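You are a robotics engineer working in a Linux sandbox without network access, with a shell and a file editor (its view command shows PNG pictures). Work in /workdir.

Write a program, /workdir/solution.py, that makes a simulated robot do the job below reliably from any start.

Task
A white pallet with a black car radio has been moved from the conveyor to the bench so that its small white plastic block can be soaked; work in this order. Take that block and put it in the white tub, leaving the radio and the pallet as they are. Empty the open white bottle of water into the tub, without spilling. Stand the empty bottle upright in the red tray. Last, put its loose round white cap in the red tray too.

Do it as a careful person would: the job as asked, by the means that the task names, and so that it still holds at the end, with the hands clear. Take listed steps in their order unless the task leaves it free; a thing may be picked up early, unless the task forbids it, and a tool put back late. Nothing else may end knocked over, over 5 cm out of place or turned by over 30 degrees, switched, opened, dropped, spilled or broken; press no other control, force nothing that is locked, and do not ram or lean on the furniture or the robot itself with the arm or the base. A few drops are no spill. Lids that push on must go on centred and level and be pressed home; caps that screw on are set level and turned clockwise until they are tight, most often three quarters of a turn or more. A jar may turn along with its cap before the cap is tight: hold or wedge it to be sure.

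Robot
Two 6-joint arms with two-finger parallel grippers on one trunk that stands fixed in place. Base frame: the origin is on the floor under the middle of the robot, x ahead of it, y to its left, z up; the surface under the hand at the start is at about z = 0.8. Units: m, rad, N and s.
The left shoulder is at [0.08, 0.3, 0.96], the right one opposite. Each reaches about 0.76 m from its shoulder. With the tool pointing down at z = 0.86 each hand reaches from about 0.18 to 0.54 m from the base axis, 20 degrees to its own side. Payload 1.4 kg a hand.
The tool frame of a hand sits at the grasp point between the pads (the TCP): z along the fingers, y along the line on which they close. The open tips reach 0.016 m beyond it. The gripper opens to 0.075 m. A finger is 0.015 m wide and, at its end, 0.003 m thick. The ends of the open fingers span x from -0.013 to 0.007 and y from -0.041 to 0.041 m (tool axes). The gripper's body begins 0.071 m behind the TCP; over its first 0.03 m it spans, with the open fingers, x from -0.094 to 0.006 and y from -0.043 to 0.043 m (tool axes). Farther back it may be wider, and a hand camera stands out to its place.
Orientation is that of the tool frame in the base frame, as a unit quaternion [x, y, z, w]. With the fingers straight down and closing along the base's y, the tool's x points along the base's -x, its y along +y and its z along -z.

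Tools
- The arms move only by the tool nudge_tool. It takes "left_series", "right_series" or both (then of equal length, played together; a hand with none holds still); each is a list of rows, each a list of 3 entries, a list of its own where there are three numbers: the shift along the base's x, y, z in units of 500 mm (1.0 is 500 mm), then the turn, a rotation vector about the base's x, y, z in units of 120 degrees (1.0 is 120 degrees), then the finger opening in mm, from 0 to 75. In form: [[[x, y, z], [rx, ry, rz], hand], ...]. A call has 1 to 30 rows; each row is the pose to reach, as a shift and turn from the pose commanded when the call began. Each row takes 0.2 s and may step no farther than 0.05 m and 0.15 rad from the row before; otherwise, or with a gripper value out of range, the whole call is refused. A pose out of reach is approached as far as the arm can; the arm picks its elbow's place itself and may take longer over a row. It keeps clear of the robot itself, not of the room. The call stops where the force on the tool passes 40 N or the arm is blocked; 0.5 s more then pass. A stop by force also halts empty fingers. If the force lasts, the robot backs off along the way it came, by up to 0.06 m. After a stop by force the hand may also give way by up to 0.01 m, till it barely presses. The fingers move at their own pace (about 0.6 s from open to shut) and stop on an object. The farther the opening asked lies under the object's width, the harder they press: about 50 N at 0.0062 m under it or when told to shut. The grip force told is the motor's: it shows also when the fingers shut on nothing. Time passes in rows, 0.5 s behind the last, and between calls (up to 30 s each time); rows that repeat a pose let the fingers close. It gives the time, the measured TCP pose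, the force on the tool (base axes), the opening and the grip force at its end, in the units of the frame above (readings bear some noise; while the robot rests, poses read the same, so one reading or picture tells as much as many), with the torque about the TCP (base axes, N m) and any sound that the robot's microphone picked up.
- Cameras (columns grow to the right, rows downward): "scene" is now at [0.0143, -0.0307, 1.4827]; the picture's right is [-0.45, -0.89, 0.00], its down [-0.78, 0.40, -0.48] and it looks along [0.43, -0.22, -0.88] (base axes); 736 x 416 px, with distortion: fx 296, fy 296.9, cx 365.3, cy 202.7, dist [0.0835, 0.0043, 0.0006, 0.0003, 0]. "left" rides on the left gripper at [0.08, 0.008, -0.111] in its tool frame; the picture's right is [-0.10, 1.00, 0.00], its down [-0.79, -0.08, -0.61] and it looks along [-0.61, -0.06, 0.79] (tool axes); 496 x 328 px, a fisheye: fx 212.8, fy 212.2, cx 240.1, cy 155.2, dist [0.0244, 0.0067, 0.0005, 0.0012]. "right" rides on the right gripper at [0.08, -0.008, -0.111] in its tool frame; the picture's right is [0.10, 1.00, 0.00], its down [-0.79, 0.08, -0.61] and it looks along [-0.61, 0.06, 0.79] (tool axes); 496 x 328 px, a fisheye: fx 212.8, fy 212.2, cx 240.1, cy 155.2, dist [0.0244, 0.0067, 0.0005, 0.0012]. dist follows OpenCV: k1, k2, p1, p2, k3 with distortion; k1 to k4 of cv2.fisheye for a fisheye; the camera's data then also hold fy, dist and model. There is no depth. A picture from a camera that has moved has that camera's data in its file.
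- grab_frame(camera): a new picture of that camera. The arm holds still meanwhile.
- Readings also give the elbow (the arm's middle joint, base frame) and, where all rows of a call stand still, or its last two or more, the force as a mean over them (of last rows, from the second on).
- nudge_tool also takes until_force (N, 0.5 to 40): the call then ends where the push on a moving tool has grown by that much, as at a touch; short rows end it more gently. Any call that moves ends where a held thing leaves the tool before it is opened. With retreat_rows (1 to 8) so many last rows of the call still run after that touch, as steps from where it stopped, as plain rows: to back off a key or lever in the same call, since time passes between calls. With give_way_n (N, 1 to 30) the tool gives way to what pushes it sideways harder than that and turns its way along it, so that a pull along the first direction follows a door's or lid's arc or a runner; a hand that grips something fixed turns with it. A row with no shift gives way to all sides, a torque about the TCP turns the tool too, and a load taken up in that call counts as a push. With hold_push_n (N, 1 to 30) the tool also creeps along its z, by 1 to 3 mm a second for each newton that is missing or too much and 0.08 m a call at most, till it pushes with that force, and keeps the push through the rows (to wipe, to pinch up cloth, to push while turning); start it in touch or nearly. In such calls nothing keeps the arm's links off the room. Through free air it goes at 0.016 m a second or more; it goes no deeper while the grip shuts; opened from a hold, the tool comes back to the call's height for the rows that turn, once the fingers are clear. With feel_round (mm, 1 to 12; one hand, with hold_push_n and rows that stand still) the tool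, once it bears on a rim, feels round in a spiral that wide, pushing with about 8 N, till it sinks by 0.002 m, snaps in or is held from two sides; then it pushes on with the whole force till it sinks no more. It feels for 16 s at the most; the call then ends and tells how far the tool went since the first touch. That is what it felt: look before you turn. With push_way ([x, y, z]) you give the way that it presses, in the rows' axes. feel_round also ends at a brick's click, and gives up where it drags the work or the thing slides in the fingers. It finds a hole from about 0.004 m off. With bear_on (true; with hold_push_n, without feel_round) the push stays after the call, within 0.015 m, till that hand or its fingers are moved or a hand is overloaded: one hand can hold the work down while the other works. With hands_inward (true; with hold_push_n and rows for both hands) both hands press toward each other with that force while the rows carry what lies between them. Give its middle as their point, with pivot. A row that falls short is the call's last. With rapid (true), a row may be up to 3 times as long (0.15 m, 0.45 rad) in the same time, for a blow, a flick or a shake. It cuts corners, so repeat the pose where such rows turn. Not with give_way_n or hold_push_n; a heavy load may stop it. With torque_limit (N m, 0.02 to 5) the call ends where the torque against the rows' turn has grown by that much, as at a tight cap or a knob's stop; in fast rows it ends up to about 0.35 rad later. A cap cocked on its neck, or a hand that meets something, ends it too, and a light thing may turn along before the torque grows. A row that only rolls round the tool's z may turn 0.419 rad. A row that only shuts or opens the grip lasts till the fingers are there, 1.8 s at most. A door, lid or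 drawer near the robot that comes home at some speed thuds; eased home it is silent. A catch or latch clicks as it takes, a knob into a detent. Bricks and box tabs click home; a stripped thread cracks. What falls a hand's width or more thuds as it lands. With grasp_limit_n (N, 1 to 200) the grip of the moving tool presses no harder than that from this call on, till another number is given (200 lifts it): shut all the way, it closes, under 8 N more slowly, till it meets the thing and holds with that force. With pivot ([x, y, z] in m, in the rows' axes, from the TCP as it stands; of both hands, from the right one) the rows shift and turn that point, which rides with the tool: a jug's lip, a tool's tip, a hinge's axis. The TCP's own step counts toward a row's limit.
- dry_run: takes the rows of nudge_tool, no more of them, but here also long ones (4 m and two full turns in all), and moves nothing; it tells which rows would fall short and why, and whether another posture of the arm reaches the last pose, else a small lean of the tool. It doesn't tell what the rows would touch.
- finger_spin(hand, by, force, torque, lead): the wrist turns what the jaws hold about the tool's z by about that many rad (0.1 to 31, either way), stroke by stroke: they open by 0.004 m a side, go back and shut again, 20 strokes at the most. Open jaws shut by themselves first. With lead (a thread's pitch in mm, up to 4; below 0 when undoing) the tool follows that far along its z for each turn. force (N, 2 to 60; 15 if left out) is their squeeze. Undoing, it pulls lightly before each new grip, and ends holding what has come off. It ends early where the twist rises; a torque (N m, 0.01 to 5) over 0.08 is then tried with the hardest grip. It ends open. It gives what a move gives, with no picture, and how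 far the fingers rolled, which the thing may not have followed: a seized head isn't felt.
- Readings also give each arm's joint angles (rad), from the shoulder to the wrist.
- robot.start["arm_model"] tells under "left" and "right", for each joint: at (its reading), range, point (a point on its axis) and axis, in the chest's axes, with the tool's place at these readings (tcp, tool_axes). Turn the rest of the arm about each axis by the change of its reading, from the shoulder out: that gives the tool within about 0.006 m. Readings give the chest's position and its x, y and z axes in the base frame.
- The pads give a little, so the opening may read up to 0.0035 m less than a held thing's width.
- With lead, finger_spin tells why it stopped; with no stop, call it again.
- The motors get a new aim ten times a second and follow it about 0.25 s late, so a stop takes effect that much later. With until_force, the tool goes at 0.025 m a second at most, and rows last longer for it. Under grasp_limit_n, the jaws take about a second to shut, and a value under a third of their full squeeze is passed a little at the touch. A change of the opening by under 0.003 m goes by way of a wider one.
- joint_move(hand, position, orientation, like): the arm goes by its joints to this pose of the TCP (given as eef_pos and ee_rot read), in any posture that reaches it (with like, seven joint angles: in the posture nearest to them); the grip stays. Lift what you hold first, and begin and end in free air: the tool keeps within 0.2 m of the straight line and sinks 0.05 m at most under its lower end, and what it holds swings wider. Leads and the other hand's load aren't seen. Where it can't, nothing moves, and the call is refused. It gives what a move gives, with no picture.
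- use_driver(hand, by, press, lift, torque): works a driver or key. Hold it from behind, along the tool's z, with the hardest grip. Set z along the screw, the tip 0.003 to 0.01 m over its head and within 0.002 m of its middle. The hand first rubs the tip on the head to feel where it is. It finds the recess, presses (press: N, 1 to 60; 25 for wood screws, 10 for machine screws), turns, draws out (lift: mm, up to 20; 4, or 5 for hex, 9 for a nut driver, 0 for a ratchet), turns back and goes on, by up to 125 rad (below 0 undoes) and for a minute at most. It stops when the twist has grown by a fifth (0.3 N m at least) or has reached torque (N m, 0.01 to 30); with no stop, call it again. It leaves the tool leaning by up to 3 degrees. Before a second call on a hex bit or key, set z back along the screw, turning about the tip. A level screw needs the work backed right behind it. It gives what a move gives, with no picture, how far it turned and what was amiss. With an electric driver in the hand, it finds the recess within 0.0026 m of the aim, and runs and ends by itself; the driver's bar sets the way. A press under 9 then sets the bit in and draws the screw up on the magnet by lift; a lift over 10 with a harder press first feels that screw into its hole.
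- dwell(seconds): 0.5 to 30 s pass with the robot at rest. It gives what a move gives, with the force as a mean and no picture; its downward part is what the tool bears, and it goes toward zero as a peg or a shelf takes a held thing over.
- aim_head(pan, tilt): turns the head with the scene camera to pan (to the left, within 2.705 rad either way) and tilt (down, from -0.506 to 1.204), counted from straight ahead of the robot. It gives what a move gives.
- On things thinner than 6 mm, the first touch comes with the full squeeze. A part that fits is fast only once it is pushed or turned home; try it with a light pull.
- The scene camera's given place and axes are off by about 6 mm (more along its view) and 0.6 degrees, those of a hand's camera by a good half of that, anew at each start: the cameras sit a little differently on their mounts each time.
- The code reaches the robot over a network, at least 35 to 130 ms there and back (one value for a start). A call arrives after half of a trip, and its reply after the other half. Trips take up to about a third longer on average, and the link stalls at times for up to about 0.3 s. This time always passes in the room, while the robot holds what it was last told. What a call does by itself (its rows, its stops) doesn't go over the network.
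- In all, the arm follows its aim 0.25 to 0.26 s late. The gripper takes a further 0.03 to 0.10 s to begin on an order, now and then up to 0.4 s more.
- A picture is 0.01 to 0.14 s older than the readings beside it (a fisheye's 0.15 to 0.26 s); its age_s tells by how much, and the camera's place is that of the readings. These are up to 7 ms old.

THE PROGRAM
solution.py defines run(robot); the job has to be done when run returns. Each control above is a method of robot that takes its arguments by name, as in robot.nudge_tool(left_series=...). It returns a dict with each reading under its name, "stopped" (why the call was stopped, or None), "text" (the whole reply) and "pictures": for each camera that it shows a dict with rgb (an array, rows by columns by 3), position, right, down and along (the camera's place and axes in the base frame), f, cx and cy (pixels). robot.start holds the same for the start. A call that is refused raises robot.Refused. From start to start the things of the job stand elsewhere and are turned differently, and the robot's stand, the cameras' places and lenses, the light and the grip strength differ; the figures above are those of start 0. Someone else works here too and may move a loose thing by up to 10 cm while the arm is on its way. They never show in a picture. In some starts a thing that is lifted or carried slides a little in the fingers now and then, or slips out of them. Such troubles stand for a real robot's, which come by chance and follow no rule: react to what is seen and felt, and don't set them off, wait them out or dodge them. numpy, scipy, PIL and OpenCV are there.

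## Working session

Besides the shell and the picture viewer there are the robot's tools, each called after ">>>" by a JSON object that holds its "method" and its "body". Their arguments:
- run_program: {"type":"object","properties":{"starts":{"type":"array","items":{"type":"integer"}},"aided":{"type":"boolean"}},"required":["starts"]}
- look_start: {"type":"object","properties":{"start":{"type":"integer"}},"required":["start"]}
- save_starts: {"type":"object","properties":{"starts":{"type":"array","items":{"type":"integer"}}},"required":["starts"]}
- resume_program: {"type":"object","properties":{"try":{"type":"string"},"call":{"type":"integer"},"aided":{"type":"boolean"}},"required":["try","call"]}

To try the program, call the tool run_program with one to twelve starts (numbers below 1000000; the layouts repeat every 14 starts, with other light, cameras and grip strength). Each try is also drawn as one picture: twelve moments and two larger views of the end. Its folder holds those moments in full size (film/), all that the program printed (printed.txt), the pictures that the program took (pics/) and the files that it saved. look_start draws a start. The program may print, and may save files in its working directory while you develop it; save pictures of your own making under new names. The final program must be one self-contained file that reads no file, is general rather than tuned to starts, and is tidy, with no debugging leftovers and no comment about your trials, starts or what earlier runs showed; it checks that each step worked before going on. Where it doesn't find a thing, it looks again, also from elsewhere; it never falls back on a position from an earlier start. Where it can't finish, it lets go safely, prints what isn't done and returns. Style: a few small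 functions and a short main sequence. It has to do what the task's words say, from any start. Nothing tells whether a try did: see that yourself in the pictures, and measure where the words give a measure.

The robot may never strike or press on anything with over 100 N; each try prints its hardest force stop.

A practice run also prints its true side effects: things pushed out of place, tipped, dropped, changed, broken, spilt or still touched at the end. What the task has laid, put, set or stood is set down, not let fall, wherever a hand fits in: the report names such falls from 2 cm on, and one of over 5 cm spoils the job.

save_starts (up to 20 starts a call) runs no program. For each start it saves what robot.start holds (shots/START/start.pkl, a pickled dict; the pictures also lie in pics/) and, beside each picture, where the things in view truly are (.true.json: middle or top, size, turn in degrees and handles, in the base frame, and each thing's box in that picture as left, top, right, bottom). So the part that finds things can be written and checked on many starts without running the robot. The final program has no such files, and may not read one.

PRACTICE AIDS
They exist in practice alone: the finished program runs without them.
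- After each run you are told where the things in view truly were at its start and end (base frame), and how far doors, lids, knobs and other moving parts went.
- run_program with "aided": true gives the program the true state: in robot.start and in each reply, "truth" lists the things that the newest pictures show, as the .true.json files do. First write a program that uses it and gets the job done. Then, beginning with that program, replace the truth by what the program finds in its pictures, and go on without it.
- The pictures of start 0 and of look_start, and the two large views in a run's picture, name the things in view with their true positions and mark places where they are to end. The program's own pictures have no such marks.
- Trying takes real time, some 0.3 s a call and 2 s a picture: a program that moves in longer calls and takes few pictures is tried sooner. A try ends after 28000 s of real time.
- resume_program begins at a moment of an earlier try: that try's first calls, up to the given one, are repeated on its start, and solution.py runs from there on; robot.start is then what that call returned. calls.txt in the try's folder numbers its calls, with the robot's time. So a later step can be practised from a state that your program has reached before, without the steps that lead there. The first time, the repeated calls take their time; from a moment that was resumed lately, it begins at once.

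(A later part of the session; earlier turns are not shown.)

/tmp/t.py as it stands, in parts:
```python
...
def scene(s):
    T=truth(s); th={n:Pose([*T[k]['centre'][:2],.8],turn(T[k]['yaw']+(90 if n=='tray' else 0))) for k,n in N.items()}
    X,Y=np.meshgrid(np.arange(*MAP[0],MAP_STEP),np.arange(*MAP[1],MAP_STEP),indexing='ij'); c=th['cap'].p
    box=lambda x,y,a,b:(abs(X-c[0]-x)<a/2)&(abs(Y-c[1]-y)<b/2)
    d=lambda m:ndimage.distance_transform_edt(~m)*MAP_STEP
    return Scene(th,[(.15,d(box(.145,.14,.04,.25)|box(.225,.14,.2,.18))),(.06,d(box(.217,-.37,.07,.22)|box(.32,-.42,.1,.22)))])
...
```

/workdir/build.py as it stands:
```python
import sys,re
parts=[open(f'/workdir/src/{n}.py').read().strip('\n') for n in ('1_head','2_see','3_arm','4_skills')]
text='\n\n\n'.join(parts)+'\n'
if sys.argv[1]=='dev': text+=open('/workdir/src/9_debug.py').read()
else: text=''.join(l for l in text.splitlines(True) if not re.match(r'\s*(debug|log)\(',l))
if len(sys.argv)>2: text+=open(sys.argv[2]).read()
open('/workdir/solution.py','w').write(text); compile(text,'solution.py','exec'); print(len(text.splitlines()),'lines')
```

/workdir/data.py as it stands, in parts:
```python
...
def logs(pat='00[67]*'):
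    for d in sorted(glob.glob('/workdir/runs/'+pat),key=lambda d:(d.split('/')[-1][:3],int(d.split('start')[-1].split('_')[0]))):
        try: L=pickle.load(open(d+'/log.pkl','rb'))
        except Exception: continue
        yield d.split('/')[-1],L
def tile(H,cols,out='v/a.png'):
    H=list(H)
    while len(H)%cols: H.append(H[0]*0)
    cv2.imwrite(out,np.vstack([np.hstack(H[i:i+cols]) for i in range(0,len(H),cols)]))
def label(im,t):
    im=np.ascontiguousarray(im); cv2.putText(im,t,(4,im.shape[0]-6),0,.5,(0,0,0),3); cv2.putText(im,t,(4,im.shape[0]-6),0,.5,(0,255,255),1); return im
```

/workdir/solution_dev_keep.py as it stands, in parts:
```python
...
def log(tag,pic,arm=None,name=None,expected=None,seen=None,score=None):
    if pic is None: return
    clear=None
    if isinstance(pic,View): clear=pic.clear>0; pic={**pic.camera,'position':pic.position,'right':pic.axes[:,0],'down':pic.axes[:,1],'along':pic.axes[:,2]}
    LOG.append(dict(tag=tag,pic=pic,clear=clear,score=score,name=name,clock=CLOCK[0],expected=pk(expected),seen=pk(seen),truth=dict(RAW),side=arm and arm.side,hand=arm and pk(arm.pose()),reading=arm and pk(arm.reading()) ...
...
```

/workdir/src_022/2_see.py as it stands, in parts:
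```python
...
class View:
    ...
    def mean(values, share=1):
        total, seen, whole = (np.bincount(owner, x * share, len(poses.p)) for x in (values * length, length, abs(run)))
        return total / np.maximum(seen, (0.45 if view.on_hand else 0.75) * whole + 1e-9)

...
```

View /workdir/v/seq.png

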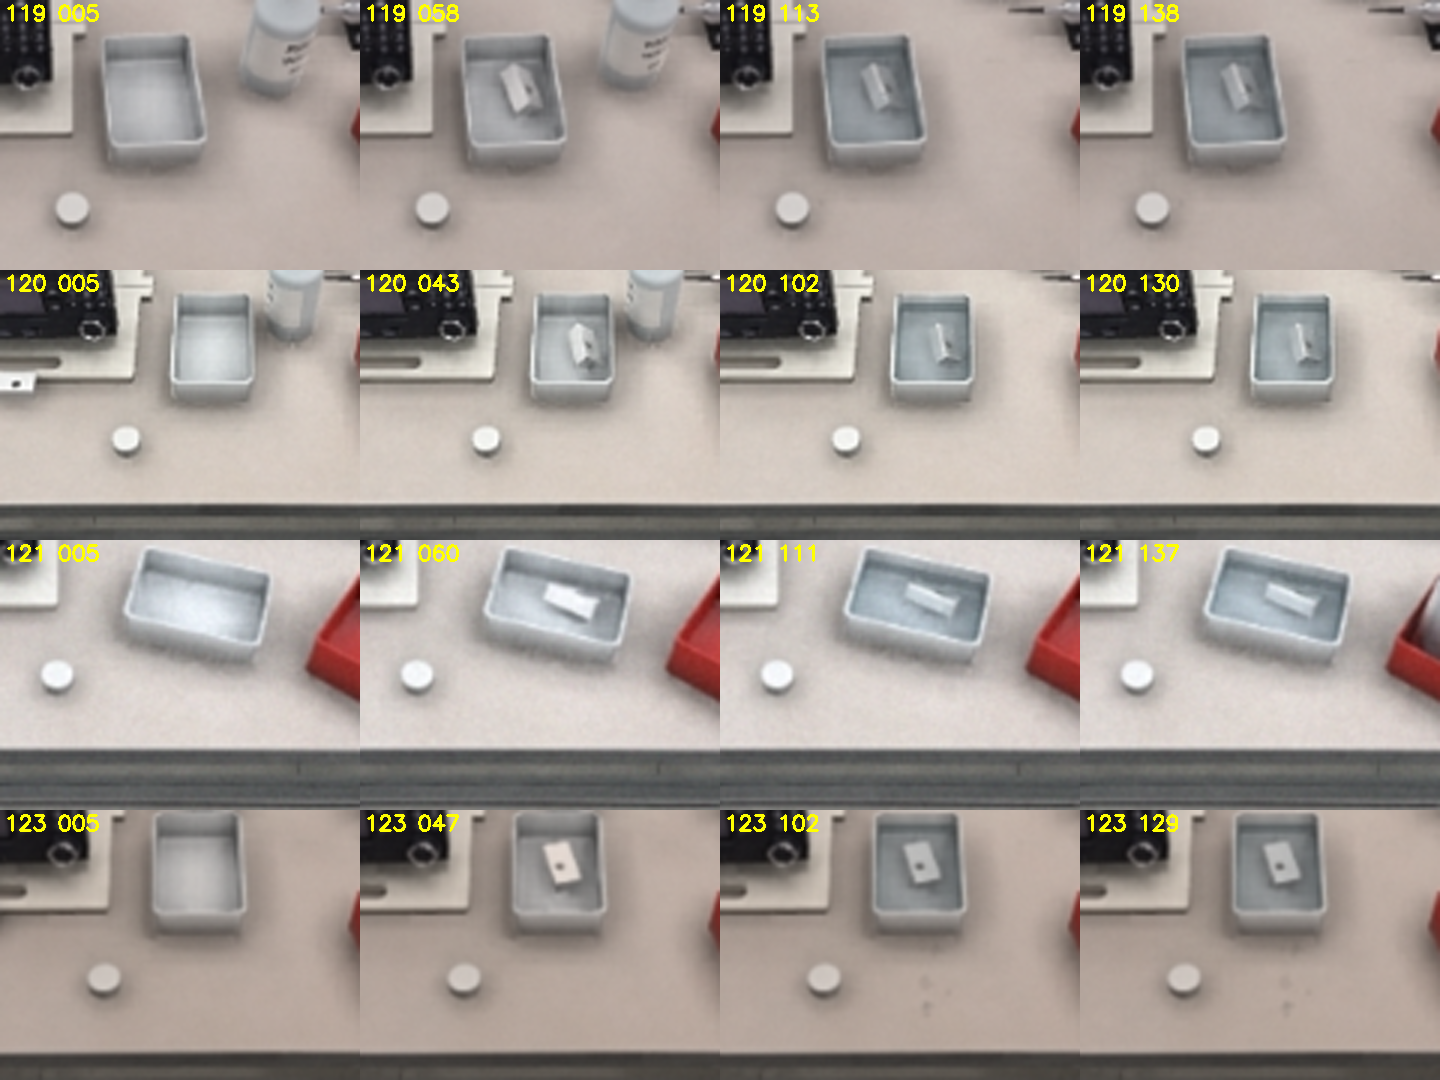

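```bash
cd /workdir && cut -c1-170 runs/026_start123/calls.txt | sed -n 60,104p; ls runs/026_start123/film
```

```text
60 117.6 s nudge_tool
61 120.2 s nudge_tool
62 122.6 s nudge_tool
63 123.9 s nudge_tool
64 124.1 s grab_frame
65 128.0 s nudge_tool
66 131.5 s nudge_tool
67 134.5 s nudge_tool
68 136.8 s nudge_tool
69 138.8 s nudge_tool
70 140.6 s nudge_tool
71 142.8 s nudge_tool
72 144.8 s nudge_tool
73 147.2 s nudge_tool
74 148.6 s nudge_tool
75 152.2 s dwell
76 153.0 s nudge_tool
77 154.8 s nudge_tool
78 157.7 s nudge_tool
79 160.4 s nudge_tool
80 161.6 s aim_head
81 161.7 s grab_frame
82 171.7 s nudge_tool
83 173.1 s nudge_tool
84 174.1 s nudge_tool
85 174.2 s grab_frame
86 177.9 s nudge_tool
87 178.0 s grab_frame
88 185.2 s nudge_tool
89 187.4 s nudge_tool
90 189.6 s nudge_tool
91 190.6 s nudge_tool
92 192.4 s nudge_tool
93 193.9 s nudge_tool
94 194.0 s grab_frame
95 196.5 s nudge_tool
96 197.7 s nudge_tool
97 199.2 s nudge_tool
98 201.2 s nudge_tool
99 202.0 s nudge_tool
100 203.2 s nudge_tool
101 205.8 s nudge_tool
102 208.2 s nudge_tool
103 209.3 s aim_head
104 209.4 s grab_frame
00_0s.png
01_21s.png
02_39s.png
03_63s.png
04_83s.png
05_101s.png
06_124s.png
07_147s.png
08_172s.png
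09_209s.png
10_248s.png
11_264s.png
```

View /workdir/runs/026_start123/film.png

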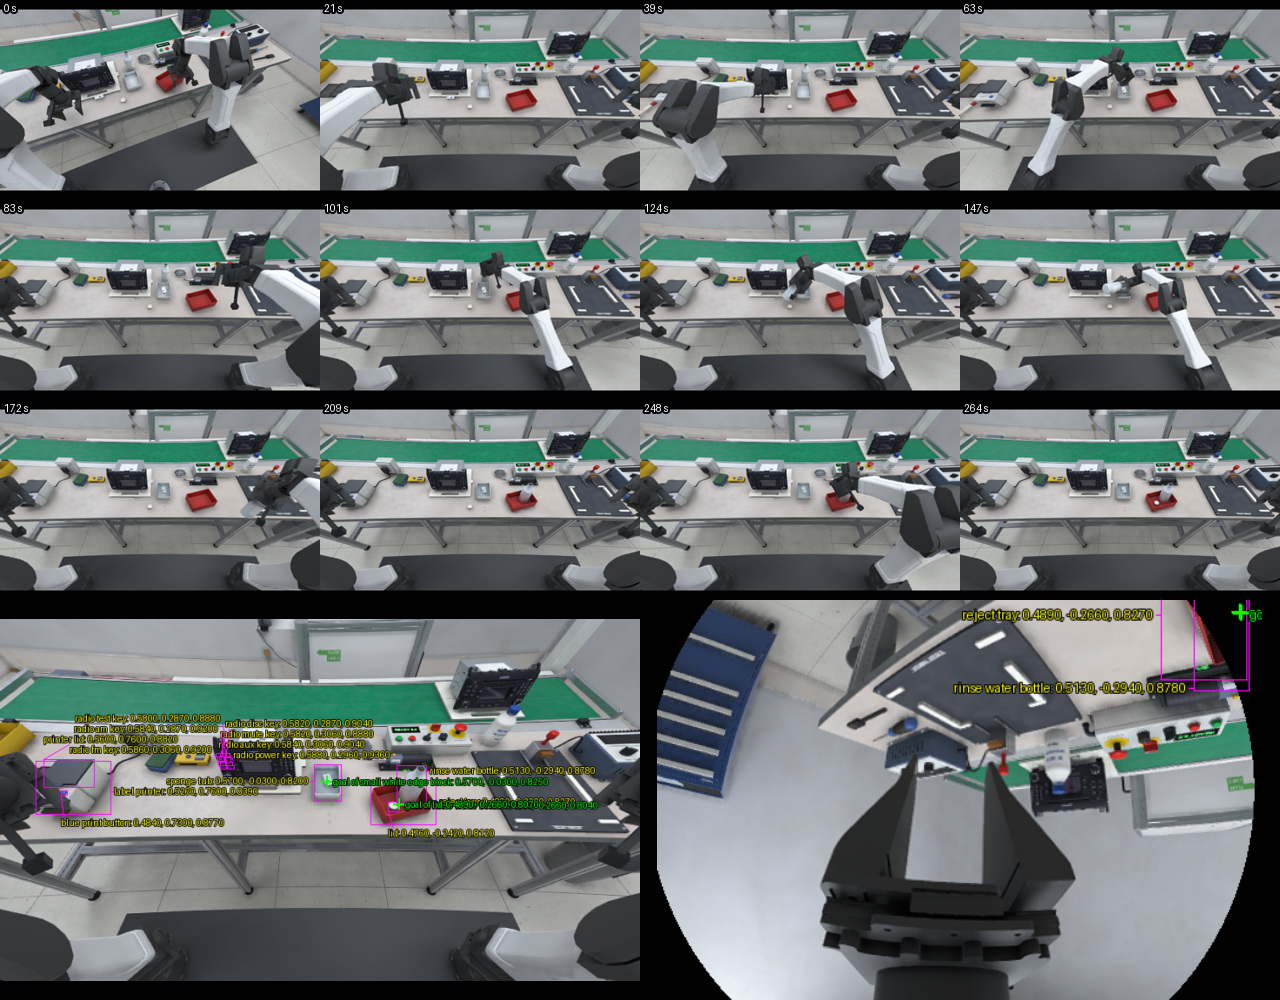

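```bash
cd /workdir && ls runs/026_start123/pics | grep png | tr '\n' ' '; python3 - <<'EOF'
import cv2,numpy as np,glob
d='runs/026_start123/'
ts=[]
for f in ('film/05_101s.png','film/06_124s.png','film/07_147s.png','film/08_172s.png'):
    im=cv2.imread(d+f); print(im.shape)
    ts.append(cv2.resize(im[130:270,300:460],None,fx=2.5,fy=2.5,interpolation=cv2.INTER_CUBIC))
top=np.hstack(ts)
fs=sorted(glob.glob(d+'pics/*_right.png'))
fs=[f for f in fs if 60<int(f.split('/')[-1][:3])<100][-3:]
print(fs)
b=np.hstack([cv2.imread(f) for f in fs]); b=cv2.resize(b,(top.shape[1],int(b.shape[0]*top.shape[1]/b.shape[1])))
cv2.imwrite('v/p123.png',np.vstack([top,b]))
EOF
```

```text
000_left.png 000_right.png 000_scene.png 005_scene.png 011_left.png 014_left.png 016_left.png 030_left.png 033_left.png 047_scene.png 052_right.png 055_right.png 057_right.png 060_right.png 074_right.png 081_right.png 102_scene.png 107_right.png 109_right.png 117_right.png 129_scene.png 134_right.png 136_right.png 138_right.png 149_right.png 152_right.png 163_scene.png (400, 640, 3)
(400, 640, 3)
(400, 640, 3)
(400, 640, 3)
['runs/026_start123/pics/074_right.png', 'runs/026_start123/pics/081_right.png']
```

View /workdir/v/p123.png

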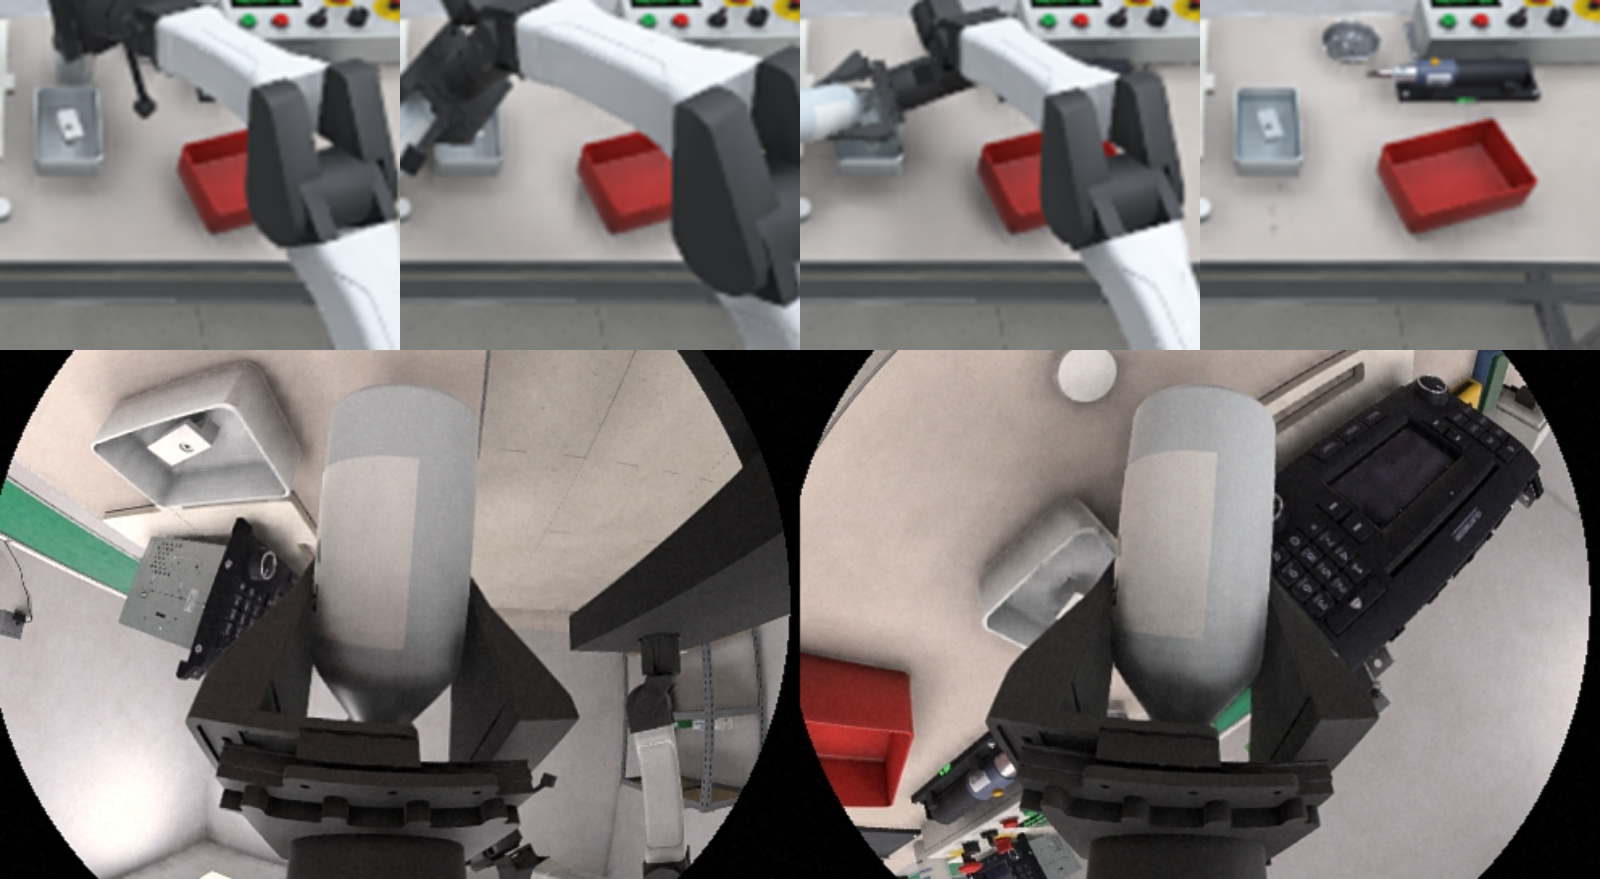

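```bash
cd /workdir && cat data.py util.py | head -70; cat x_pour.py | head -70; cat src/9_debug.py; grep -il "spil\|ml\b" runs/*/printed.txt | head -20
```

```text
import pickle,glob,numpy as np,cv2
def logs(pat='00[67]*'):
    for d in sorted(glob.glob('/workdir/runs/'+pat),key=lambda d:(d.split('/')[-1][:3],int(d.split('start')[-1].split('_')[0]))):
        try: L=pickle.load(open(d+'/log.pkl','rb'))
        except Exception: continue
        yield d.split('/')[-1],L
def tile(H,cols,out='v/a.png'):
    H=list(H)
    while len(H)%cols: H.append(H[0]*0)
    cv2.imwrite(out,np.vstack([np.hstack(H[i:i+cols]) for i in range(0,len(H),cols)]))
def label(im,t):
    im=np.ascontiguousarray(im); cv2.putText(im,t,(4,im.shape[0]-6),0,.5,(0,0,0),3); cv2.putText(im,t,(4,im.shape[0]-6),0,.5,(0,255,255),1); return im
import pickle,json,cv2,numpy as np
def start(s): return pickle.load(open(f'/workdir/shots/{s}/start.pkl','rb'))
def truth(s):
    seen={}
    for c in ['scene','left','right']:
        for t in json.load(open(f'/workdir/shots/{s}/pics/000_{c}.true.json'))['things']:
            if 'centre' in t: seen.setdefault(t['name'],t)
    return seen
def loadpic(path):
    c=json.load(open(path.replace('.png','.json')))
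    c={k:(np.array(v) if isinstance(v,list) else v) for k,v in c.items()}
    c['rgb']=cv2.imread(path)[:,:,::-1].copy()
    return c
def project(cam,P):
    P=np.asarray(P,float); d=P-cam['position']
    x,y,z=d@cam['right'],d@cam['down'],d@cam['along']
    k=cam['dist']
    if cam['model']=='fisheye':
        r=np.hypot(x,y)+1e-12; t=np.arctan2(r,z)
        td=t*(1+k[0]*t**2+k[1]*t**4+k[2]*t**6+k[3]*t**8)
        u,v=x/r*td,y/r*td
    else:
        a,b=x/z,y/z; r2=a*a+b*b; g=1+k[0]*r2+k[1]*r2**2+k[4]*r2**3
        u=a*g+2*k[2]*a*b+k[3]*(r2+2*a*a); v=b*g+k[2]*(r2+2*b*b)+2*k[3]*a*b
    return np.stack([cam['f']*u+cam['cx'],cam['fy']*v+cam['cy']],-1)
def ortho(cam,z=0.8,x=(0.25,0.85),y=(-0.5,0.45),res=0.001):
    X,Y=np.meshgrid(np.arange(x[1],x[0],-res),np.arange(y[1],y[0],-res),indexing='ij')
    uv=project(cam,np.stack([X,Y,np.full_like(X,z)],-1)).astype(np.float32)
    return cv2.remap(cam['rgb'],uv[...,0],uv[...,1],cv2.INTER_CUBIC)
def wire(t):
    c=np.array(t['centre']); s=np.array(t['size']); a=np.radians(t['yaw'])
    R=np.array([[np.cos(a),-np.sin(a),0],[np.sin(a),np.cos(a),0],[0,0,1]])
    if t['name'] in('lid','rinse water bottle'):
        u=np.linspace(0,2*np.pi,40)
        ring=lambda r,z:np.c_[r*np.cos(u),r*np.sin(u),0*u+z]+c
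        if t['name']=='lid': return [ring(s[0]/2,-s[2]/2),ring(s[0]/2,s[2]/2)]
        return [ring(s[0]/2,-s[2]/2),ring(s[0]/2,-s[2]/2+.11),ring(.013,s[2]/2)]
    q=np.array([[1,1],[1,-1],[-1,-1],[-1,1],[1,1]])*s[:2]/2
    q=np.vstack([np.linspace(q[i],q[i+1],8) for i in range(4)])
    return [np.c_[q,np.full(len(q),z)]@R.T+c for z in(-s[2]/2,s[2]/2)]
def overlay(cam,things,k=2):
    im=cv2.resize(cam['rgb'][:,:,::-1],None,fx=k,fy=k,interpolation=cv2.INTER_CUBIC)
    for t in things:
        if 'size' not in t or 'centre' not in t: continue
        for w in wire(t):
            cv2.polylines(im,[np.int32(((project(cam,w)+.5)*k-.5)*16)],False,(0,255,255),1,cv2.LINE_AA,4)
    return im
def sheet(run,idx=None,cols=3,k=1.0,out='v/a.png'):
    L=pickle.load(open(f'/workdir/runs/{run}/log.pkl','rb'))
    if idx is None:
        print([(i,l['tag'],l['name'],round(l['clock'])) for i,l in enumerate(L)]); return L
    H=[]
    for i in idx:
        l=L[i]; im=l['pic']['rgb'][:,:,::-1]
        if im.shape[1]>500: im=cv2.resize(im[110:274,244:492],(496,328),interpolation=cv2.INTER_CUBIC)
        im=cv2.resize(im,None,fx=k,fy=k,interpolation=cv2.INTER_CUBIC).copy()
        cv2.putText(im,f"{i} {l['tag']} {l['name']} {l['clock']:.0f}",(5,im.shape[0]-8),0,.55,(0,255,255),2); H.append(im)
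    while len(H)%cols: H.append(H[0]*0)
TILTS=[55,68,78,85,92,99,106,114,122]; LOOK=lambda t:t>70
def _run(robot):
    scene,arm=staged(robot); tub=scene.things['tub']; print('map tub',tub.p)
    L=Arm.__new__(Arm); L.robot,L.scene,L.side,L.sign=robot,Scene(),'left',1
    L.reply,L.opening,L.rise,L.twist,L.held,L.grip,L.camera_error=robot.start,75,0.,Rot.identity(),None,None,np.zeros(3)
    L.move(Pose([.36,.25,1.02],tool(-20.,55.))); L.reach(Pose([.47,.06,.93],tool(-58.,72.)))
    def at(tilt,height,throw,way=-170.,roll=-75.):
        rot=turn(way,tilt)*turn(roll); mouth=tub.p+height*UP-throw*turn(way).apply([1.,0,0])
        return Pose(mouth-rot.apply(.148*UP),rot)*arm.grip.inv()
    for t in TILTS:
        g=at(t,np.interp(t,POUR_TILTS,[.16,.14,.12,.12,.12,.12,.14,.15,.17,.19]),np.interp(t,[55,80,105,125],[0,.045,.045,.02]))
        arm.reach(g,within=.008) if t==55 else arm.move(g,step=.01,angle=.025)
        L.reply=arm.reply
        if LOOK(t): log('t%d'%t,L.view(),L,'tub',tub)
        b=RAW['bottle']; print(t,CLOCK[0],b['centre'],b['tilt'])


import pickle
np.set_printoptions(precision=3,suppress=True,linewidth=200)
RAD={}; LOG=[]; RAW={}; CLOCK=[0]
NAMES={'small white edge block':'block','sponge tub':'tub','rinse water bottle':'bottle','lid':'cap','reject tray':'tray'}
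DBG=open('debug.txt','w')
def debug(*a): print('  [%.1f]'%CLOCK[0],*[x.round(1) if isinstance(x,np.ndarray) and abs(x).max()>1.5 else x for x in a],file=DBG,flush=True)
def mouth_error(scene,arm):
    if 'bottle' not in RAW: return None
    b=arm.pose()*arm.grip; t=RAW['bottle']
    e=np.subtract(t['centre'],RAW['tub']['centre'])+.02*UP-(b.points([[0,0,.074]])[0]-scene.things['tub'].p)
    w=b.axis(2)*[1,1,0]; w/=np.linalg.norm(w)
    return np.r_[e@w*1000,e@np.cross(UP,w)*1000,e[2]*1000,t['tilt']-(180-b.lean())].round(),t['tilt']
def pk(p): return None if p is None else (p.p,p.rot.as_quat())
def log(tag,pic,arm=None,name=None,expected=None,seen=None,score=None):
    if pic is None: return
    clear=None
    if isinstance(pic,View): clear=pic.clear>0; pic={**pic.camera,'position':pic.position,'right':pic.axes[:,0],'down':pic.axes[:,1],'along':pic.axes[:,2]}
    LOG.append(dict(tag=tag,pic=pic,clear=clear,score=score,name=name,clock=CLOCK[0],expected=pk(expected),seen=pk(seen),truth=dict(RAW),side=arm and arm.side,hand=arm and pk(arm.pose()),reading=arm and pk(arm.reading()),width=arm and arm.width(),held=arm and arm.held,grip=arm and pk(arm.grip)))
class Spy:
    def __init__(s,robot): s.robot=robot; s.start=robot.start; s.Refused=robot.Refused; s.note(robot.start)
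    def note(s,r):
        CLOCK[0]=r.get('clock',CLOCK[0])
        for t in r.get('truth',[]):
            if t['name'] in('radio power key','radio volume knob'):
                old=RAD.setdefault(t['name'],t['centre'])
                if np.linalg.norm(np.subtract(old,t['centre']))>.0016: debug('TRUTH','radio',old,'->',t['centre'],0); RAD[t['name']]=t['centre']
            if t['name'] in NAMES and 'centre' in t:
                n=NAMES[t['name']]; old=RAW.get(n); RAW[n]=t
                if old and np.linalg.norm(np.subtract(old['centre'],t['centre']))>.004 and t['foot_top_z'][0]<.81 and old['foot_top_z'][0]<.81: debug('TRUTH',n,old['centre'],'->',t['centre'],t['tilt'])
    def __getattr__(s,k):
        def call(**kw):
            r=getattr(s.robot,k)(**kw); s.note(r); CALLS[0]+=1
            extra=[l for l in r['text'].split('\n') if not l.startswith(('clock','left_','right_','chest','head','taken','stops so far','left joints','right joints'))]
            if extra and k!='dry_run': debug(k,extra)
            return r
        return call
CALLS=[0]; STATES={}; RESUME=None
def keep(scene,arms):
    enc=lambda v:('pose',pk(v)) if isinstance(v,Pose) else ('raw',v)
    STATES[CALLS[0]]=pickle.dumps([{k:v for k,v in vars(scene).items() if k not in('things','clutter')}]+[{k:enc(v) for k,v in vars(a).items() if k not in('robot','scene','reply')} for a in arms])
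    pickle.dump(STATES,open('states.pkl','wb')); return CALLS[0]
def restore(scene,arms):
    if RESUME:
        s,*rest=pickle.loads(RESUME); vars(scene).update(s)
        for a,d in zip(arms,rest): vars(a).update({k:Pose(v[0],Rot.from_quat(v[1])) if t=='pose' else v for k,(t,v) in d.items()})
_run=run
def run(robot):
    try: _run(Spy(robot))
    finally: pickle.dump(LOG,open('log.pkl','wb'))
```

```bash
cd /workdir && ls runs | cut -d_ -f1 | uniq -c | tr '\n' ';'; ls runs/020_start71; python3 - <<'EOF'
import json,glob
f=sorted(glob.glob('/workdir/shots/1000/pics/*scene.true.json'))[0]
t=json.load(open(f))
for x in (t if isinstance(t,list) else t.get('things',t)):
    s=json.dumps(x)
    if 'bottle' in s or 'tub' in s: print(s)
EOF
```

```text
      1 002;      1 003;      1 004;      1 005;      3 006;     10 007;      2 008;      1 009;      4 010;      6 011;      7 012;      6 013;      6 014;      1 015;      1 016;      1 017;      1 018;      6 019;      7 020;      7 021;      7 026;calls.txt
debug.txt
film
film.png
log.pkl
pics
printed.txt
solution.py
{"name": "sponge tub", "centre": [0.451, 0.009, 0.82], "size": [0.13, 0.09, 0.04], "yaw": 163.0, "tilt": 0, "foot_top_z": [0.8, 0.84], "box": [339, 158, 379, 206]}
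{"name": "rinse water bottle", "centre": [0.652, 0.042, 0.874], "size": [0.06, 0.06, 0.148], "yaw": 24.0, "tilt": 0, "foot_top_z": [0.8, 0.948], "box": [337, 95, 358, 141]}
```

```bash
cd /workdir && cat > drops.py <<'EOF'
import sys,glob,cv2,numpy as np
from data import tile,label
T=[]
for d in sorted(x for p in sys.argv[2:] for x in glob.glob('runs/'+p)):
    fs=sorted(glob.glob(d+'/pics/*_scene.png'))
    a,b=(cv2.GaussianBlur(np.log(cv2.imread(f).astype(np.float32).mean(2)+10),(0,0),.8) for f in (fs[1],fs[-1]))
    e=b-a; e-=np.median(e[170:270,300:480])
    t=np.clip(128+e*900,0,255).astype(np.uint8)[160:290,290:480]
    T.append(label(cv2.cvtColor(cv2.resize(t,None,fx=1.6,fy=1.6),cv2.COLOR_GRAY2BGR),d.split('/')[1]))
tile(T,5,sys.argv[1])
EOF
python3 drops.py v/drops.png '019*' '020*' '021*' '026*'
```

```text
(no output)
```

View /workdir/v/drops.png

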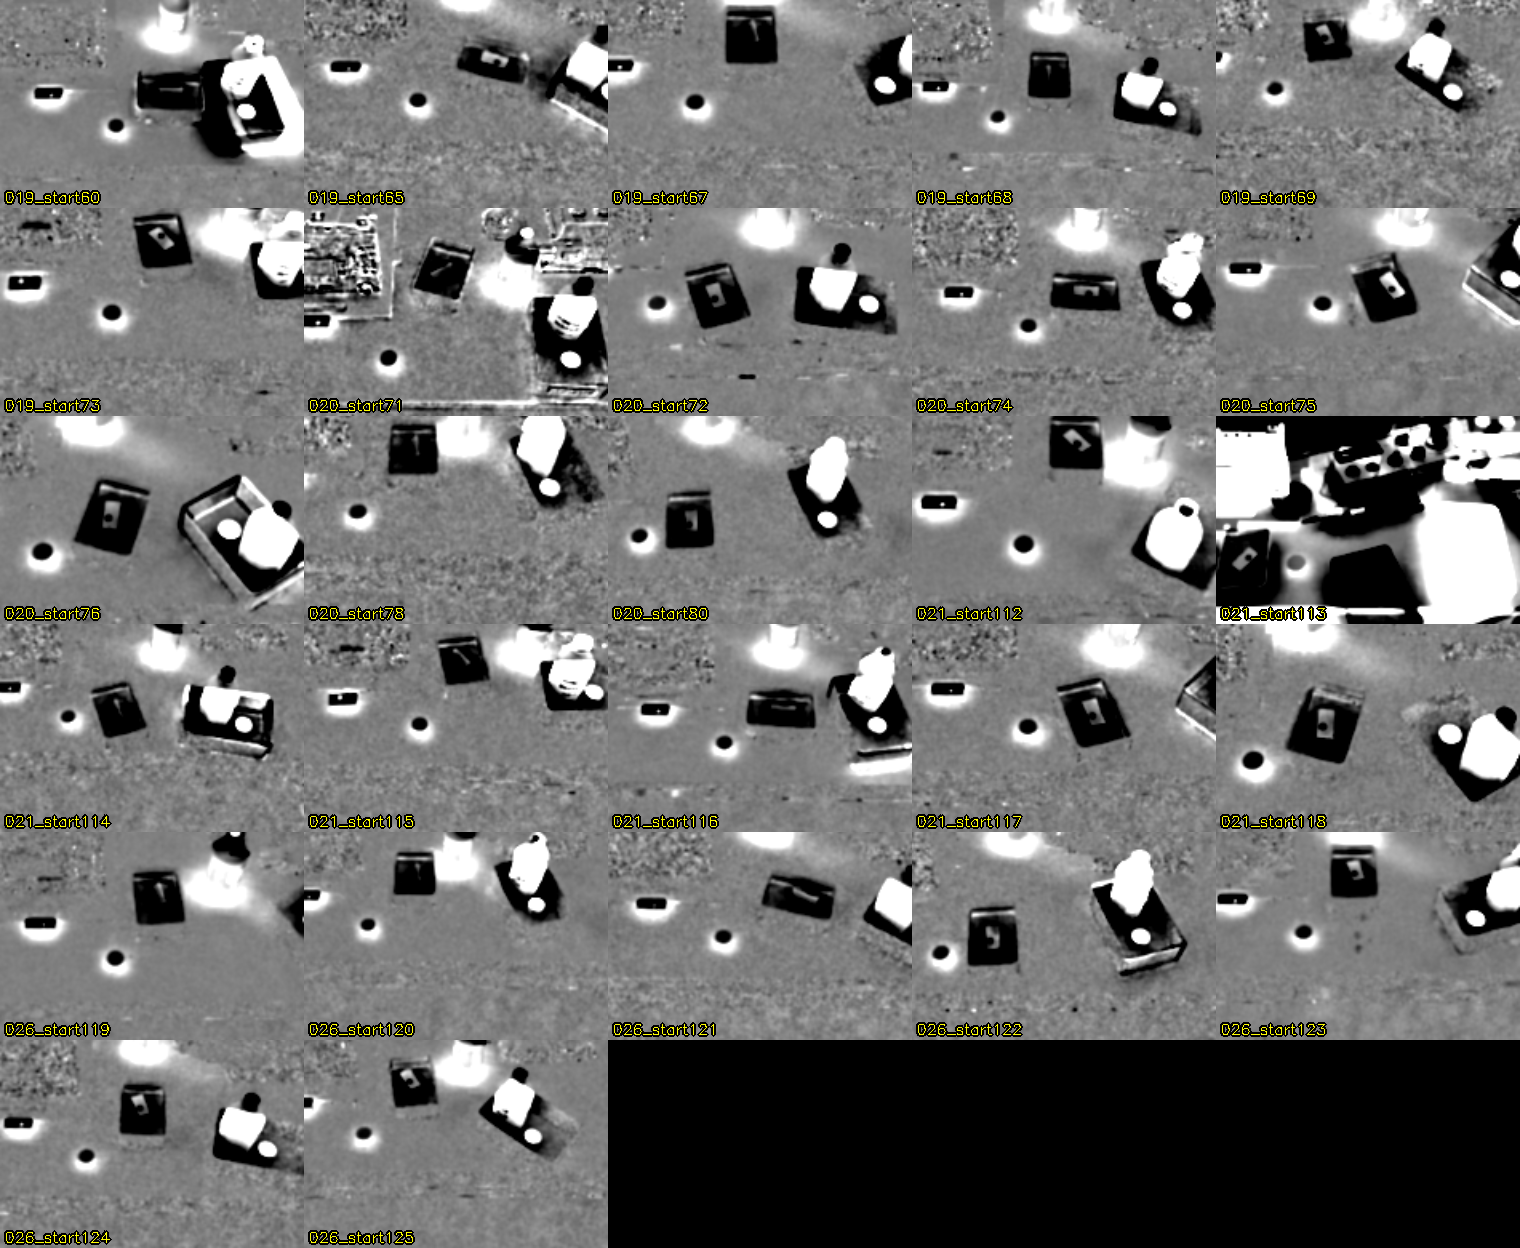

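```bash
cd /workdir && python3 - <<'EOF'
from data import *
for n,L in logs('0*'):
    t=[l['tag'] for l in L if l['tag'][0]=='t' and l['tag'][1:2].isdigit()]
    if t: print(n,t)
EOF
cat resume.py; cat mk_pour.py | head -30; cat _extra.py | head -40
```

```text
import sys,pickle,subprocess
S=pickle.load(open(f'/workdir/runs/{sys.argv[1]}/states.pkl','rb')); print(list(S))
if len(sys.argv)>2:
    extra=open(sys.argv[3]).read() if len(sys.argv)>3 else ''
    open('/workdir/_extra.py','w').write(f'\nRESUME={S[int(sys.argv[2])]!r}\nCALLS[0]={sys.argv[2]}\n'+extra)
    subprocess.run(['python3','build.py','dev','_extra.py'])
exec(open('t_pl.py').read().split('if __name__')[0])
run,i,body=sys.argv[1],int(sys.argv[2]),open(sys.argv[3]).read()
for n,L in logs(run):
    S,B=restage(L,i)
    d=dict(things={k:(p.p.tolist(),p.rot.as_quat().tolist()) for k,p in S.things.items()},offset=S.offset.tolist(),rise=float(B.rise),twist=B.twist.as_quat().tolist(),grip=(B.grip.p.tolist(),B.grip.rot.as_quat().tolist()))
    open('_extra.py','w').write(f'''
D={d!r}
def staged(robot):
    scene=Scene(); arm=Arm.__new__(Arm); arm.robot,arm.scene,arm.side,arm.sign=robot,scene,'right',-1
    mk=lambda a:Pose(a[0],Rot.from_quat(a[1]))
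    scene.things={{k:mk(v) for k,v in D['things'].items()}}; scene.offset=np.array(D['offset']); arm.camera_error=np.zeros(3)
    arm.reply,arm.opening,arm.rise,arm.twist,arm.held,arm.grip=robot.start,0,D['rise'],Rot.from_quat(D['twist']),'bottle',mk(D['grip'])
    return scene,arm
'''+body)
import subprocess; subprocess.run(['python3','build.py','dev','_extra.py'])

D={'things': {'tub': ([0.5939150918701103, -0.0728087077476518, 0.8], [0.0, 0.0, 0.07862344350111063, 0.9969043856519179]), 'bottle': ([0.632492880849651, -0.20770126437931585, 0.8], [0.0, 0.0, 0.06677128557065402, 0.9977683074858823]), 'tray': ([0.5143742019232662, -0.2877122574005012, 0.8], [0.0, 0.0, 0.7097201295157384, 0.7044837384639645]), 'cap': ([0.4602009832578471, 0.010061312388483621, 0.8], [0.0, 0.0, -0.16223933886402064, 0.9867514362416533])}, 'offset': [0.008154032814740697, 0.0006686005454405036, 0.0], 'rise': 0.007442647338335662, 'twist': [-0.016510088523064487, -0.018801808929760886, -0.018222912940081732, 0.999520802385777], 'grip': ([0.06398848373255592, 0.00010312444831028778, 0.03994775953225499], [-0.011506276802556975, -0.8845371956107426, -0.002343546128247609, 0.46632184483119676])}
def staged(robot):
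    scene=Scene(); arm=Arm.__new__(Arm); arm.robot,arm.scene,arm.side,arm.sign=robot,scene,'right',-1
    mk=lambda a:Pose(a[0],Rot.from_quat(a[1]))
    scene.things={k:mk(v) for k,v in D['things'].items()}; scene.offset=np.array(D['offset']); arm.camera_error=np.zeros(3)
    arm.reply,arm.opening,arm.rise,arm.twist,arm.held,arm.grip=robot.start,0,D['rise'],Rot.from_quat(D['twist']),'bottle',mk(D['grip'])
    return scene,arm
TILTS=[55,68,78,85,92,99,106,114,122]; LOOK=lambda t:t>70
def _run(robot):
    scene,arm=staged(robot); tub=scene.things['tub']; print('map tub',tub.p)
    L=Arm.__new__(Arm); L.robot,L.scene,L.side,L.sign=robot,Scene(),'left',1
    L.reply,L.opening,L.rise,L.twist,L.held,L.grip,L.camera_error=robot.start,75,0.,Rot.identity(),None,None,np.zeros(3)
    L.move(Pose([.36,.25,1.02],tool(-20.,55.))); L.reach(Pose([.47,.06,.93],tool(-58.,72.)))
    def at(tilt,height,throw,way=-170.,roll=-75.):
        rot=turn(way,tilt)*turn(roll); mouth=tub.p+height*UP-throw*turn(way).apply([1.,0,0])
        return Pose(mouth-rot.apply(.148*UP),rot)*arm.grip.inv()
    for t in TILTS:
        g=at(t,np.interp(t,POUR_TILTS,[.16,.14,.12,.12,.12,.12,.14,.15,.17,.19]),np.interp(t,[55,80,105,125],[0,.045,.045,.02]))
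        arm.reach(g,within=.008) if t==55 else arm.move(g,step=.01,angle=.025)
        L.reply=arm.reply
        if LOOK(t): log('t%d'%t,L.view(),L,'tub',tub)
        b=RAW['bottle']; print(t,CLOCK[0],b['centre'],b['tilt'])Traceback (most recent call last):
  File "<stdin>", line 3, in <module>
TypeError: string indices must be integers, not 'str'
```

```bash
cd /workdir && python3 - <<'EOF'
from data import *
for n,L in logs('0*'):
    try: t=[l['tag'] for l in L if l['tag'][0]=='t' and l['tag'][1:2].isdigit()]
    except Exception: continue
    if t: print(n,t)
EOF
ls -d runs/01[5-8]* runs/009*; for d in runs/01[5-8]*; do echo $d; head -20 $d/printed.txt; done
```

```text
018_start59 ['t78', 't85', 't92', 't99', 't106', 't114', 't122']
runs/009_start11
runs/015_start53
runs/016_start53
runs/017_start59
runs/018_start59
runs/015_start53
97.6 [ 0.703 -0.041  0.856] lean 60.3 [0.283, 1.307, 0.0, 0.543, 0.325, 1.061, -0.326] [0.1, 0.2, -1.5] ([0.695, -0.044, 0.874], 0) []
99.0 [ 0.691 -0.045  0.86 ] lean 55.9 [0.284, 1.37, 0.0, 0.344, 0.553, 1.066, -0.326] [8.6, 1.6, -4.3] ([0.692, -0.045, 0.902], 2) []
100.2 [ 0.699 -0.043  0.918] lean 60.5 [0.284, 1.318, 0.0, 0.278, 0.572, 1.066, -0.325] [-2.7, -1.6, -0.2] ([0.691, -0.045, 0.911], 3) []
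100.9 [ 0.701 -0.042  0.928] lean 61.4 [0.284, 1.302, 0.0, 0.281, 0.565, 1.066, -0.326] [-3.5, -1.4, 0.7] ([0.688, -0.046, 0.89], 6) []
101.7 [ 0.693 -0.044  0.901] lean 58.2 [0.284, 1.325, 0.0, 0.302, 0.59, 1.066, -0.326] [-4.6, -2.0, -2.2] ([0.685, -0.047, 0.881], 8) []
clock: 101.7
left_eef_pos: [0.3022, 0.5433, 1.0676]
left_ee_rot: [-0.352, 0.861, 0.145, 0.337]
left_contact_force: [0.9, -1.5, -1.7]
left_torque: [0.08, 0.02, -0.02]
left_width: 0.059
left_gripper_force: 0.0
left_joint angles: [-0.782, -0.209, 0.0, 1.799, 0.799, 1.58, -0.01]
left_elbow: [0.035, 0.275, 1.2179]
right_eef_pos: [0.6934, -0.044, 0.9013]
right_ee_rot: [-0.367, 0.793, 0.214, 0.437]
right_contact_force: [-4.6, -2.0, -2.2]
right_torque: [0.08, -0.12, 0.02]
right_width: 0.0592
right_gripper_force: 34.2
runs/016_start53
97.6 [ 0.703 -0.041  0.856] lean 60.3 [0.283, 1.307, 0.0, 0.543, 0.325, 1.061, -0.326] [0.1, 0.2, -1.5] ([0.695, -0.044, 0.874], 0) []
99.0 [ 0.691 -0.045  0.86 ] lean 55.9 [0.284, 1.37, 0.0, 0.344, 0.553, 1.066, -0.326] [8.6, 1.6, -4.3] ([0.692, -0.045, 0.902], 2) []
101.0 [ 0.71  -0.033  0.981] lean 68.7 [0.288, 1.265, 0.0, 0.251, 0.489, 1.045, -0.323] [-0.9, -1.1, 5.0] ([0.692, -0.046, 0.874], 0) []
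101.8 [ 0.706 -0.036  0.944] lean 64.8 [0.284, 1.3, 0.0, 0.269, 0.515, 1.042, -0.323] [-0.7, -0.3, 1.2] ([0.692, -0.047, 0.874], 0) []
102.5 [ 0.697 -0.039  0.919] lean 60.8 [0.286, 1.33, 0.0, 0.253, 0.583, 1.054, -0.323] [0.5, 0.0, -0.7] ([0.689, -0.049, 0.874], 0) []
103.6 [ 0.698 -0.039  0.92 ] lean 61.0 [0.286, 1.33, 0.0, 0.251, 0.583, 1.054, -0.323] [0.3, 0.3, -0.2] ([0.689, -0.049, 0.874], 0) []
104.7 [ 0.698 -0.039  0.92 ] lean 61.0 [0.286, 1.33, 0.0, 0.251, 0.583, 1.054, -0.323] [0.3, 0.4, -1.0] ([0.689, -0.049, 0.874], 0) []
105.8 [ 0.698 -0.039  0.92 ] lean 61.0 [0.286, 1.33, 0.0, 0.251, 0.583, 1.054, -0.323] [0.7, 1.2, -0.3] ([0.689, -0.049, 0.874], 0) []
107.0 [ 0.698 -0.039  0.92 ] lean 61.0 [0.286, 1.33, 0.0, 0.251, 0.583, 1.054, -0.323] [-0.4, 0.6, -0.2] ([0.689, -0.049, 0.874], 0) []
108.2 [ 0.698 -0.039  0.92 ] lean 61.0 [0.286, 1.33, 0.0, 0.251, 0.583, 1.054, -0.323] [0.1, -0.1, -0.8] ([0.689, -0.049, 0.874], 0) []
109.4 [ 0.698 -0.039  0.92 ] lean 61.0 [0.286, 1.33, 0.0, 0.251, 0.583, 1.054, -0.323] [1.0, -0.2, 0.2] ([0.689, -0.049, 0.874], 0) []
110.7 [ 0.698 -0.039  0.92 ] lean 61.0 [0.286, 1.33, 0.0, 0.251, 0.583, 1.054, -0.323] [1.0, 0.4, 0.2] ([0.689, -0.049, 0.874], 0) []
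111.9 [ 0.698 -0.039  0.92 ] lean 61.0 [0.286, 1.33, 0.0, 0.253, 0.583, 1.054, -0.323] [1.0, 0.5, -0.5] ([0.689, -0.049, 0.874], 0) []
113.9 [ 0.647 -0.056  0.925] lean 58.5 [0.288, 0.888, 0.0, 1.051, 0.269, 1.07, -0.323] [9.0, 2.2, -2.6] ([0.63, -0.068, 0.877], 1) []
115.0 [ 0.647 -0.056  0.925] lean 58.4 [0.288, 0.89, 0.0, 1.051, 0.269, 1.07, -0.323] [7.7, 1.6, -3.1] ([0.63, -0.068, 0.877], 1) []
116.0 [ 0.647 -0.056  0.925] lean 58.4 [0.288, 0.888, 0.0, 1.051, 0.271, 1.07, -0.323] [7.5, 1.8, -3.5] ([0.63, -0.068, 0.877], 1) []
117.1 [ 0.647 -0.056  0.925] lean 58.4 [0.288, 0.888, 0.0, 1.051, 0.271, 1.07, -0.323] [6.9, 1.9, -3.3] ([0.63, -0.068, 0.877], 1) []
runs/017_start59
55.0 124.5 [0.639, -0.06, 0.916] 57 believed [ 0.654 -0.062  0.914] off [ 0.194  0.748 -3.631]
68.0 127.1 [0.658, -0.056, 0.93] 71 believed [ 0.676 -0.058  0.924] off [ 4.205  1.094 11.871]
78.0 129.0 [0.664, -0.055, 0.916] 81 believed [ 0.684 -0.057  0.909] off [0.648 0.174 4.84 ]
85.0 130.6 [0.667, -0.055, 0.924] 88 believed [ 0.689 -0.055  0.917] off [2.631 1.977 3.461]
92.0 132.2 [0.665, -0.056, 0.936] 96 believed [ 0.689 -0.057  0.927] off [ 2.352 -0.155  4.693]
99.0 133.8 [0.662, -0.056, 0.948] 103 believed [ 0.688 -0.056  0.939] off [2.039 0.702 7.469]
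106.0 135.3 [0.656, -0.058, 0.961] 108 believed [ 0.683 -0.058  0.953] off [-0.185 -0.509 -7.679]
114.0 137.1 [0.645, -0.06, 0.986] 116 believed [ 0.673 -0.059  0.978] off [ 0.379  0.384 -1.983]
122.0 139.0 [0.633, -0.062, 1.016] 124 believed [ 0.663 -0.06   1.008] off [ 1.512  0.899 -1.104]
130.0 140.8 [0.621, -0.065, 1.042] 132 believed [ 0.653 -0.063  1.035] off [ 0.236 -0.615 -2.37 ]
runs/018_start59
map tub [ 0.594 -0.073  0.8  ]
55 129.6 [0.638, -0.061, 0.914] 57
68 132.2 [0.67, -0.055, 0.935] 71
78 134.1 [0.685, -0.052, 0.903] 79
85 135.9 [0.693, -0.05, 0.928] 89
92 137.6 [0.689, -0.051, 0.938] 96
99 139.2 [0.686, -0.052, 0.948] 103
106 140.6 [0.681, -0.053, 0.964] 109
114 142.5 [0.667, -0.056, 0.979] 116
122 144.4 [0.649, -0.06, 1.02] 125
```

```bash
cd /workdir && python3 - <<'EOF'
from data import *
n,L=next(logs('018*'))
T=[label(cv2.resize(l['pic']['rgb'][20:260,110:370,::-1],None,fx=1.45,fy=1.45,interpolation=cv2.INTER_CUBIC),l['tag']) for l in L if l['tag'][0]=='t']
tile(T,4,'v/a.png')
EOF
```

```text
(no output)
```

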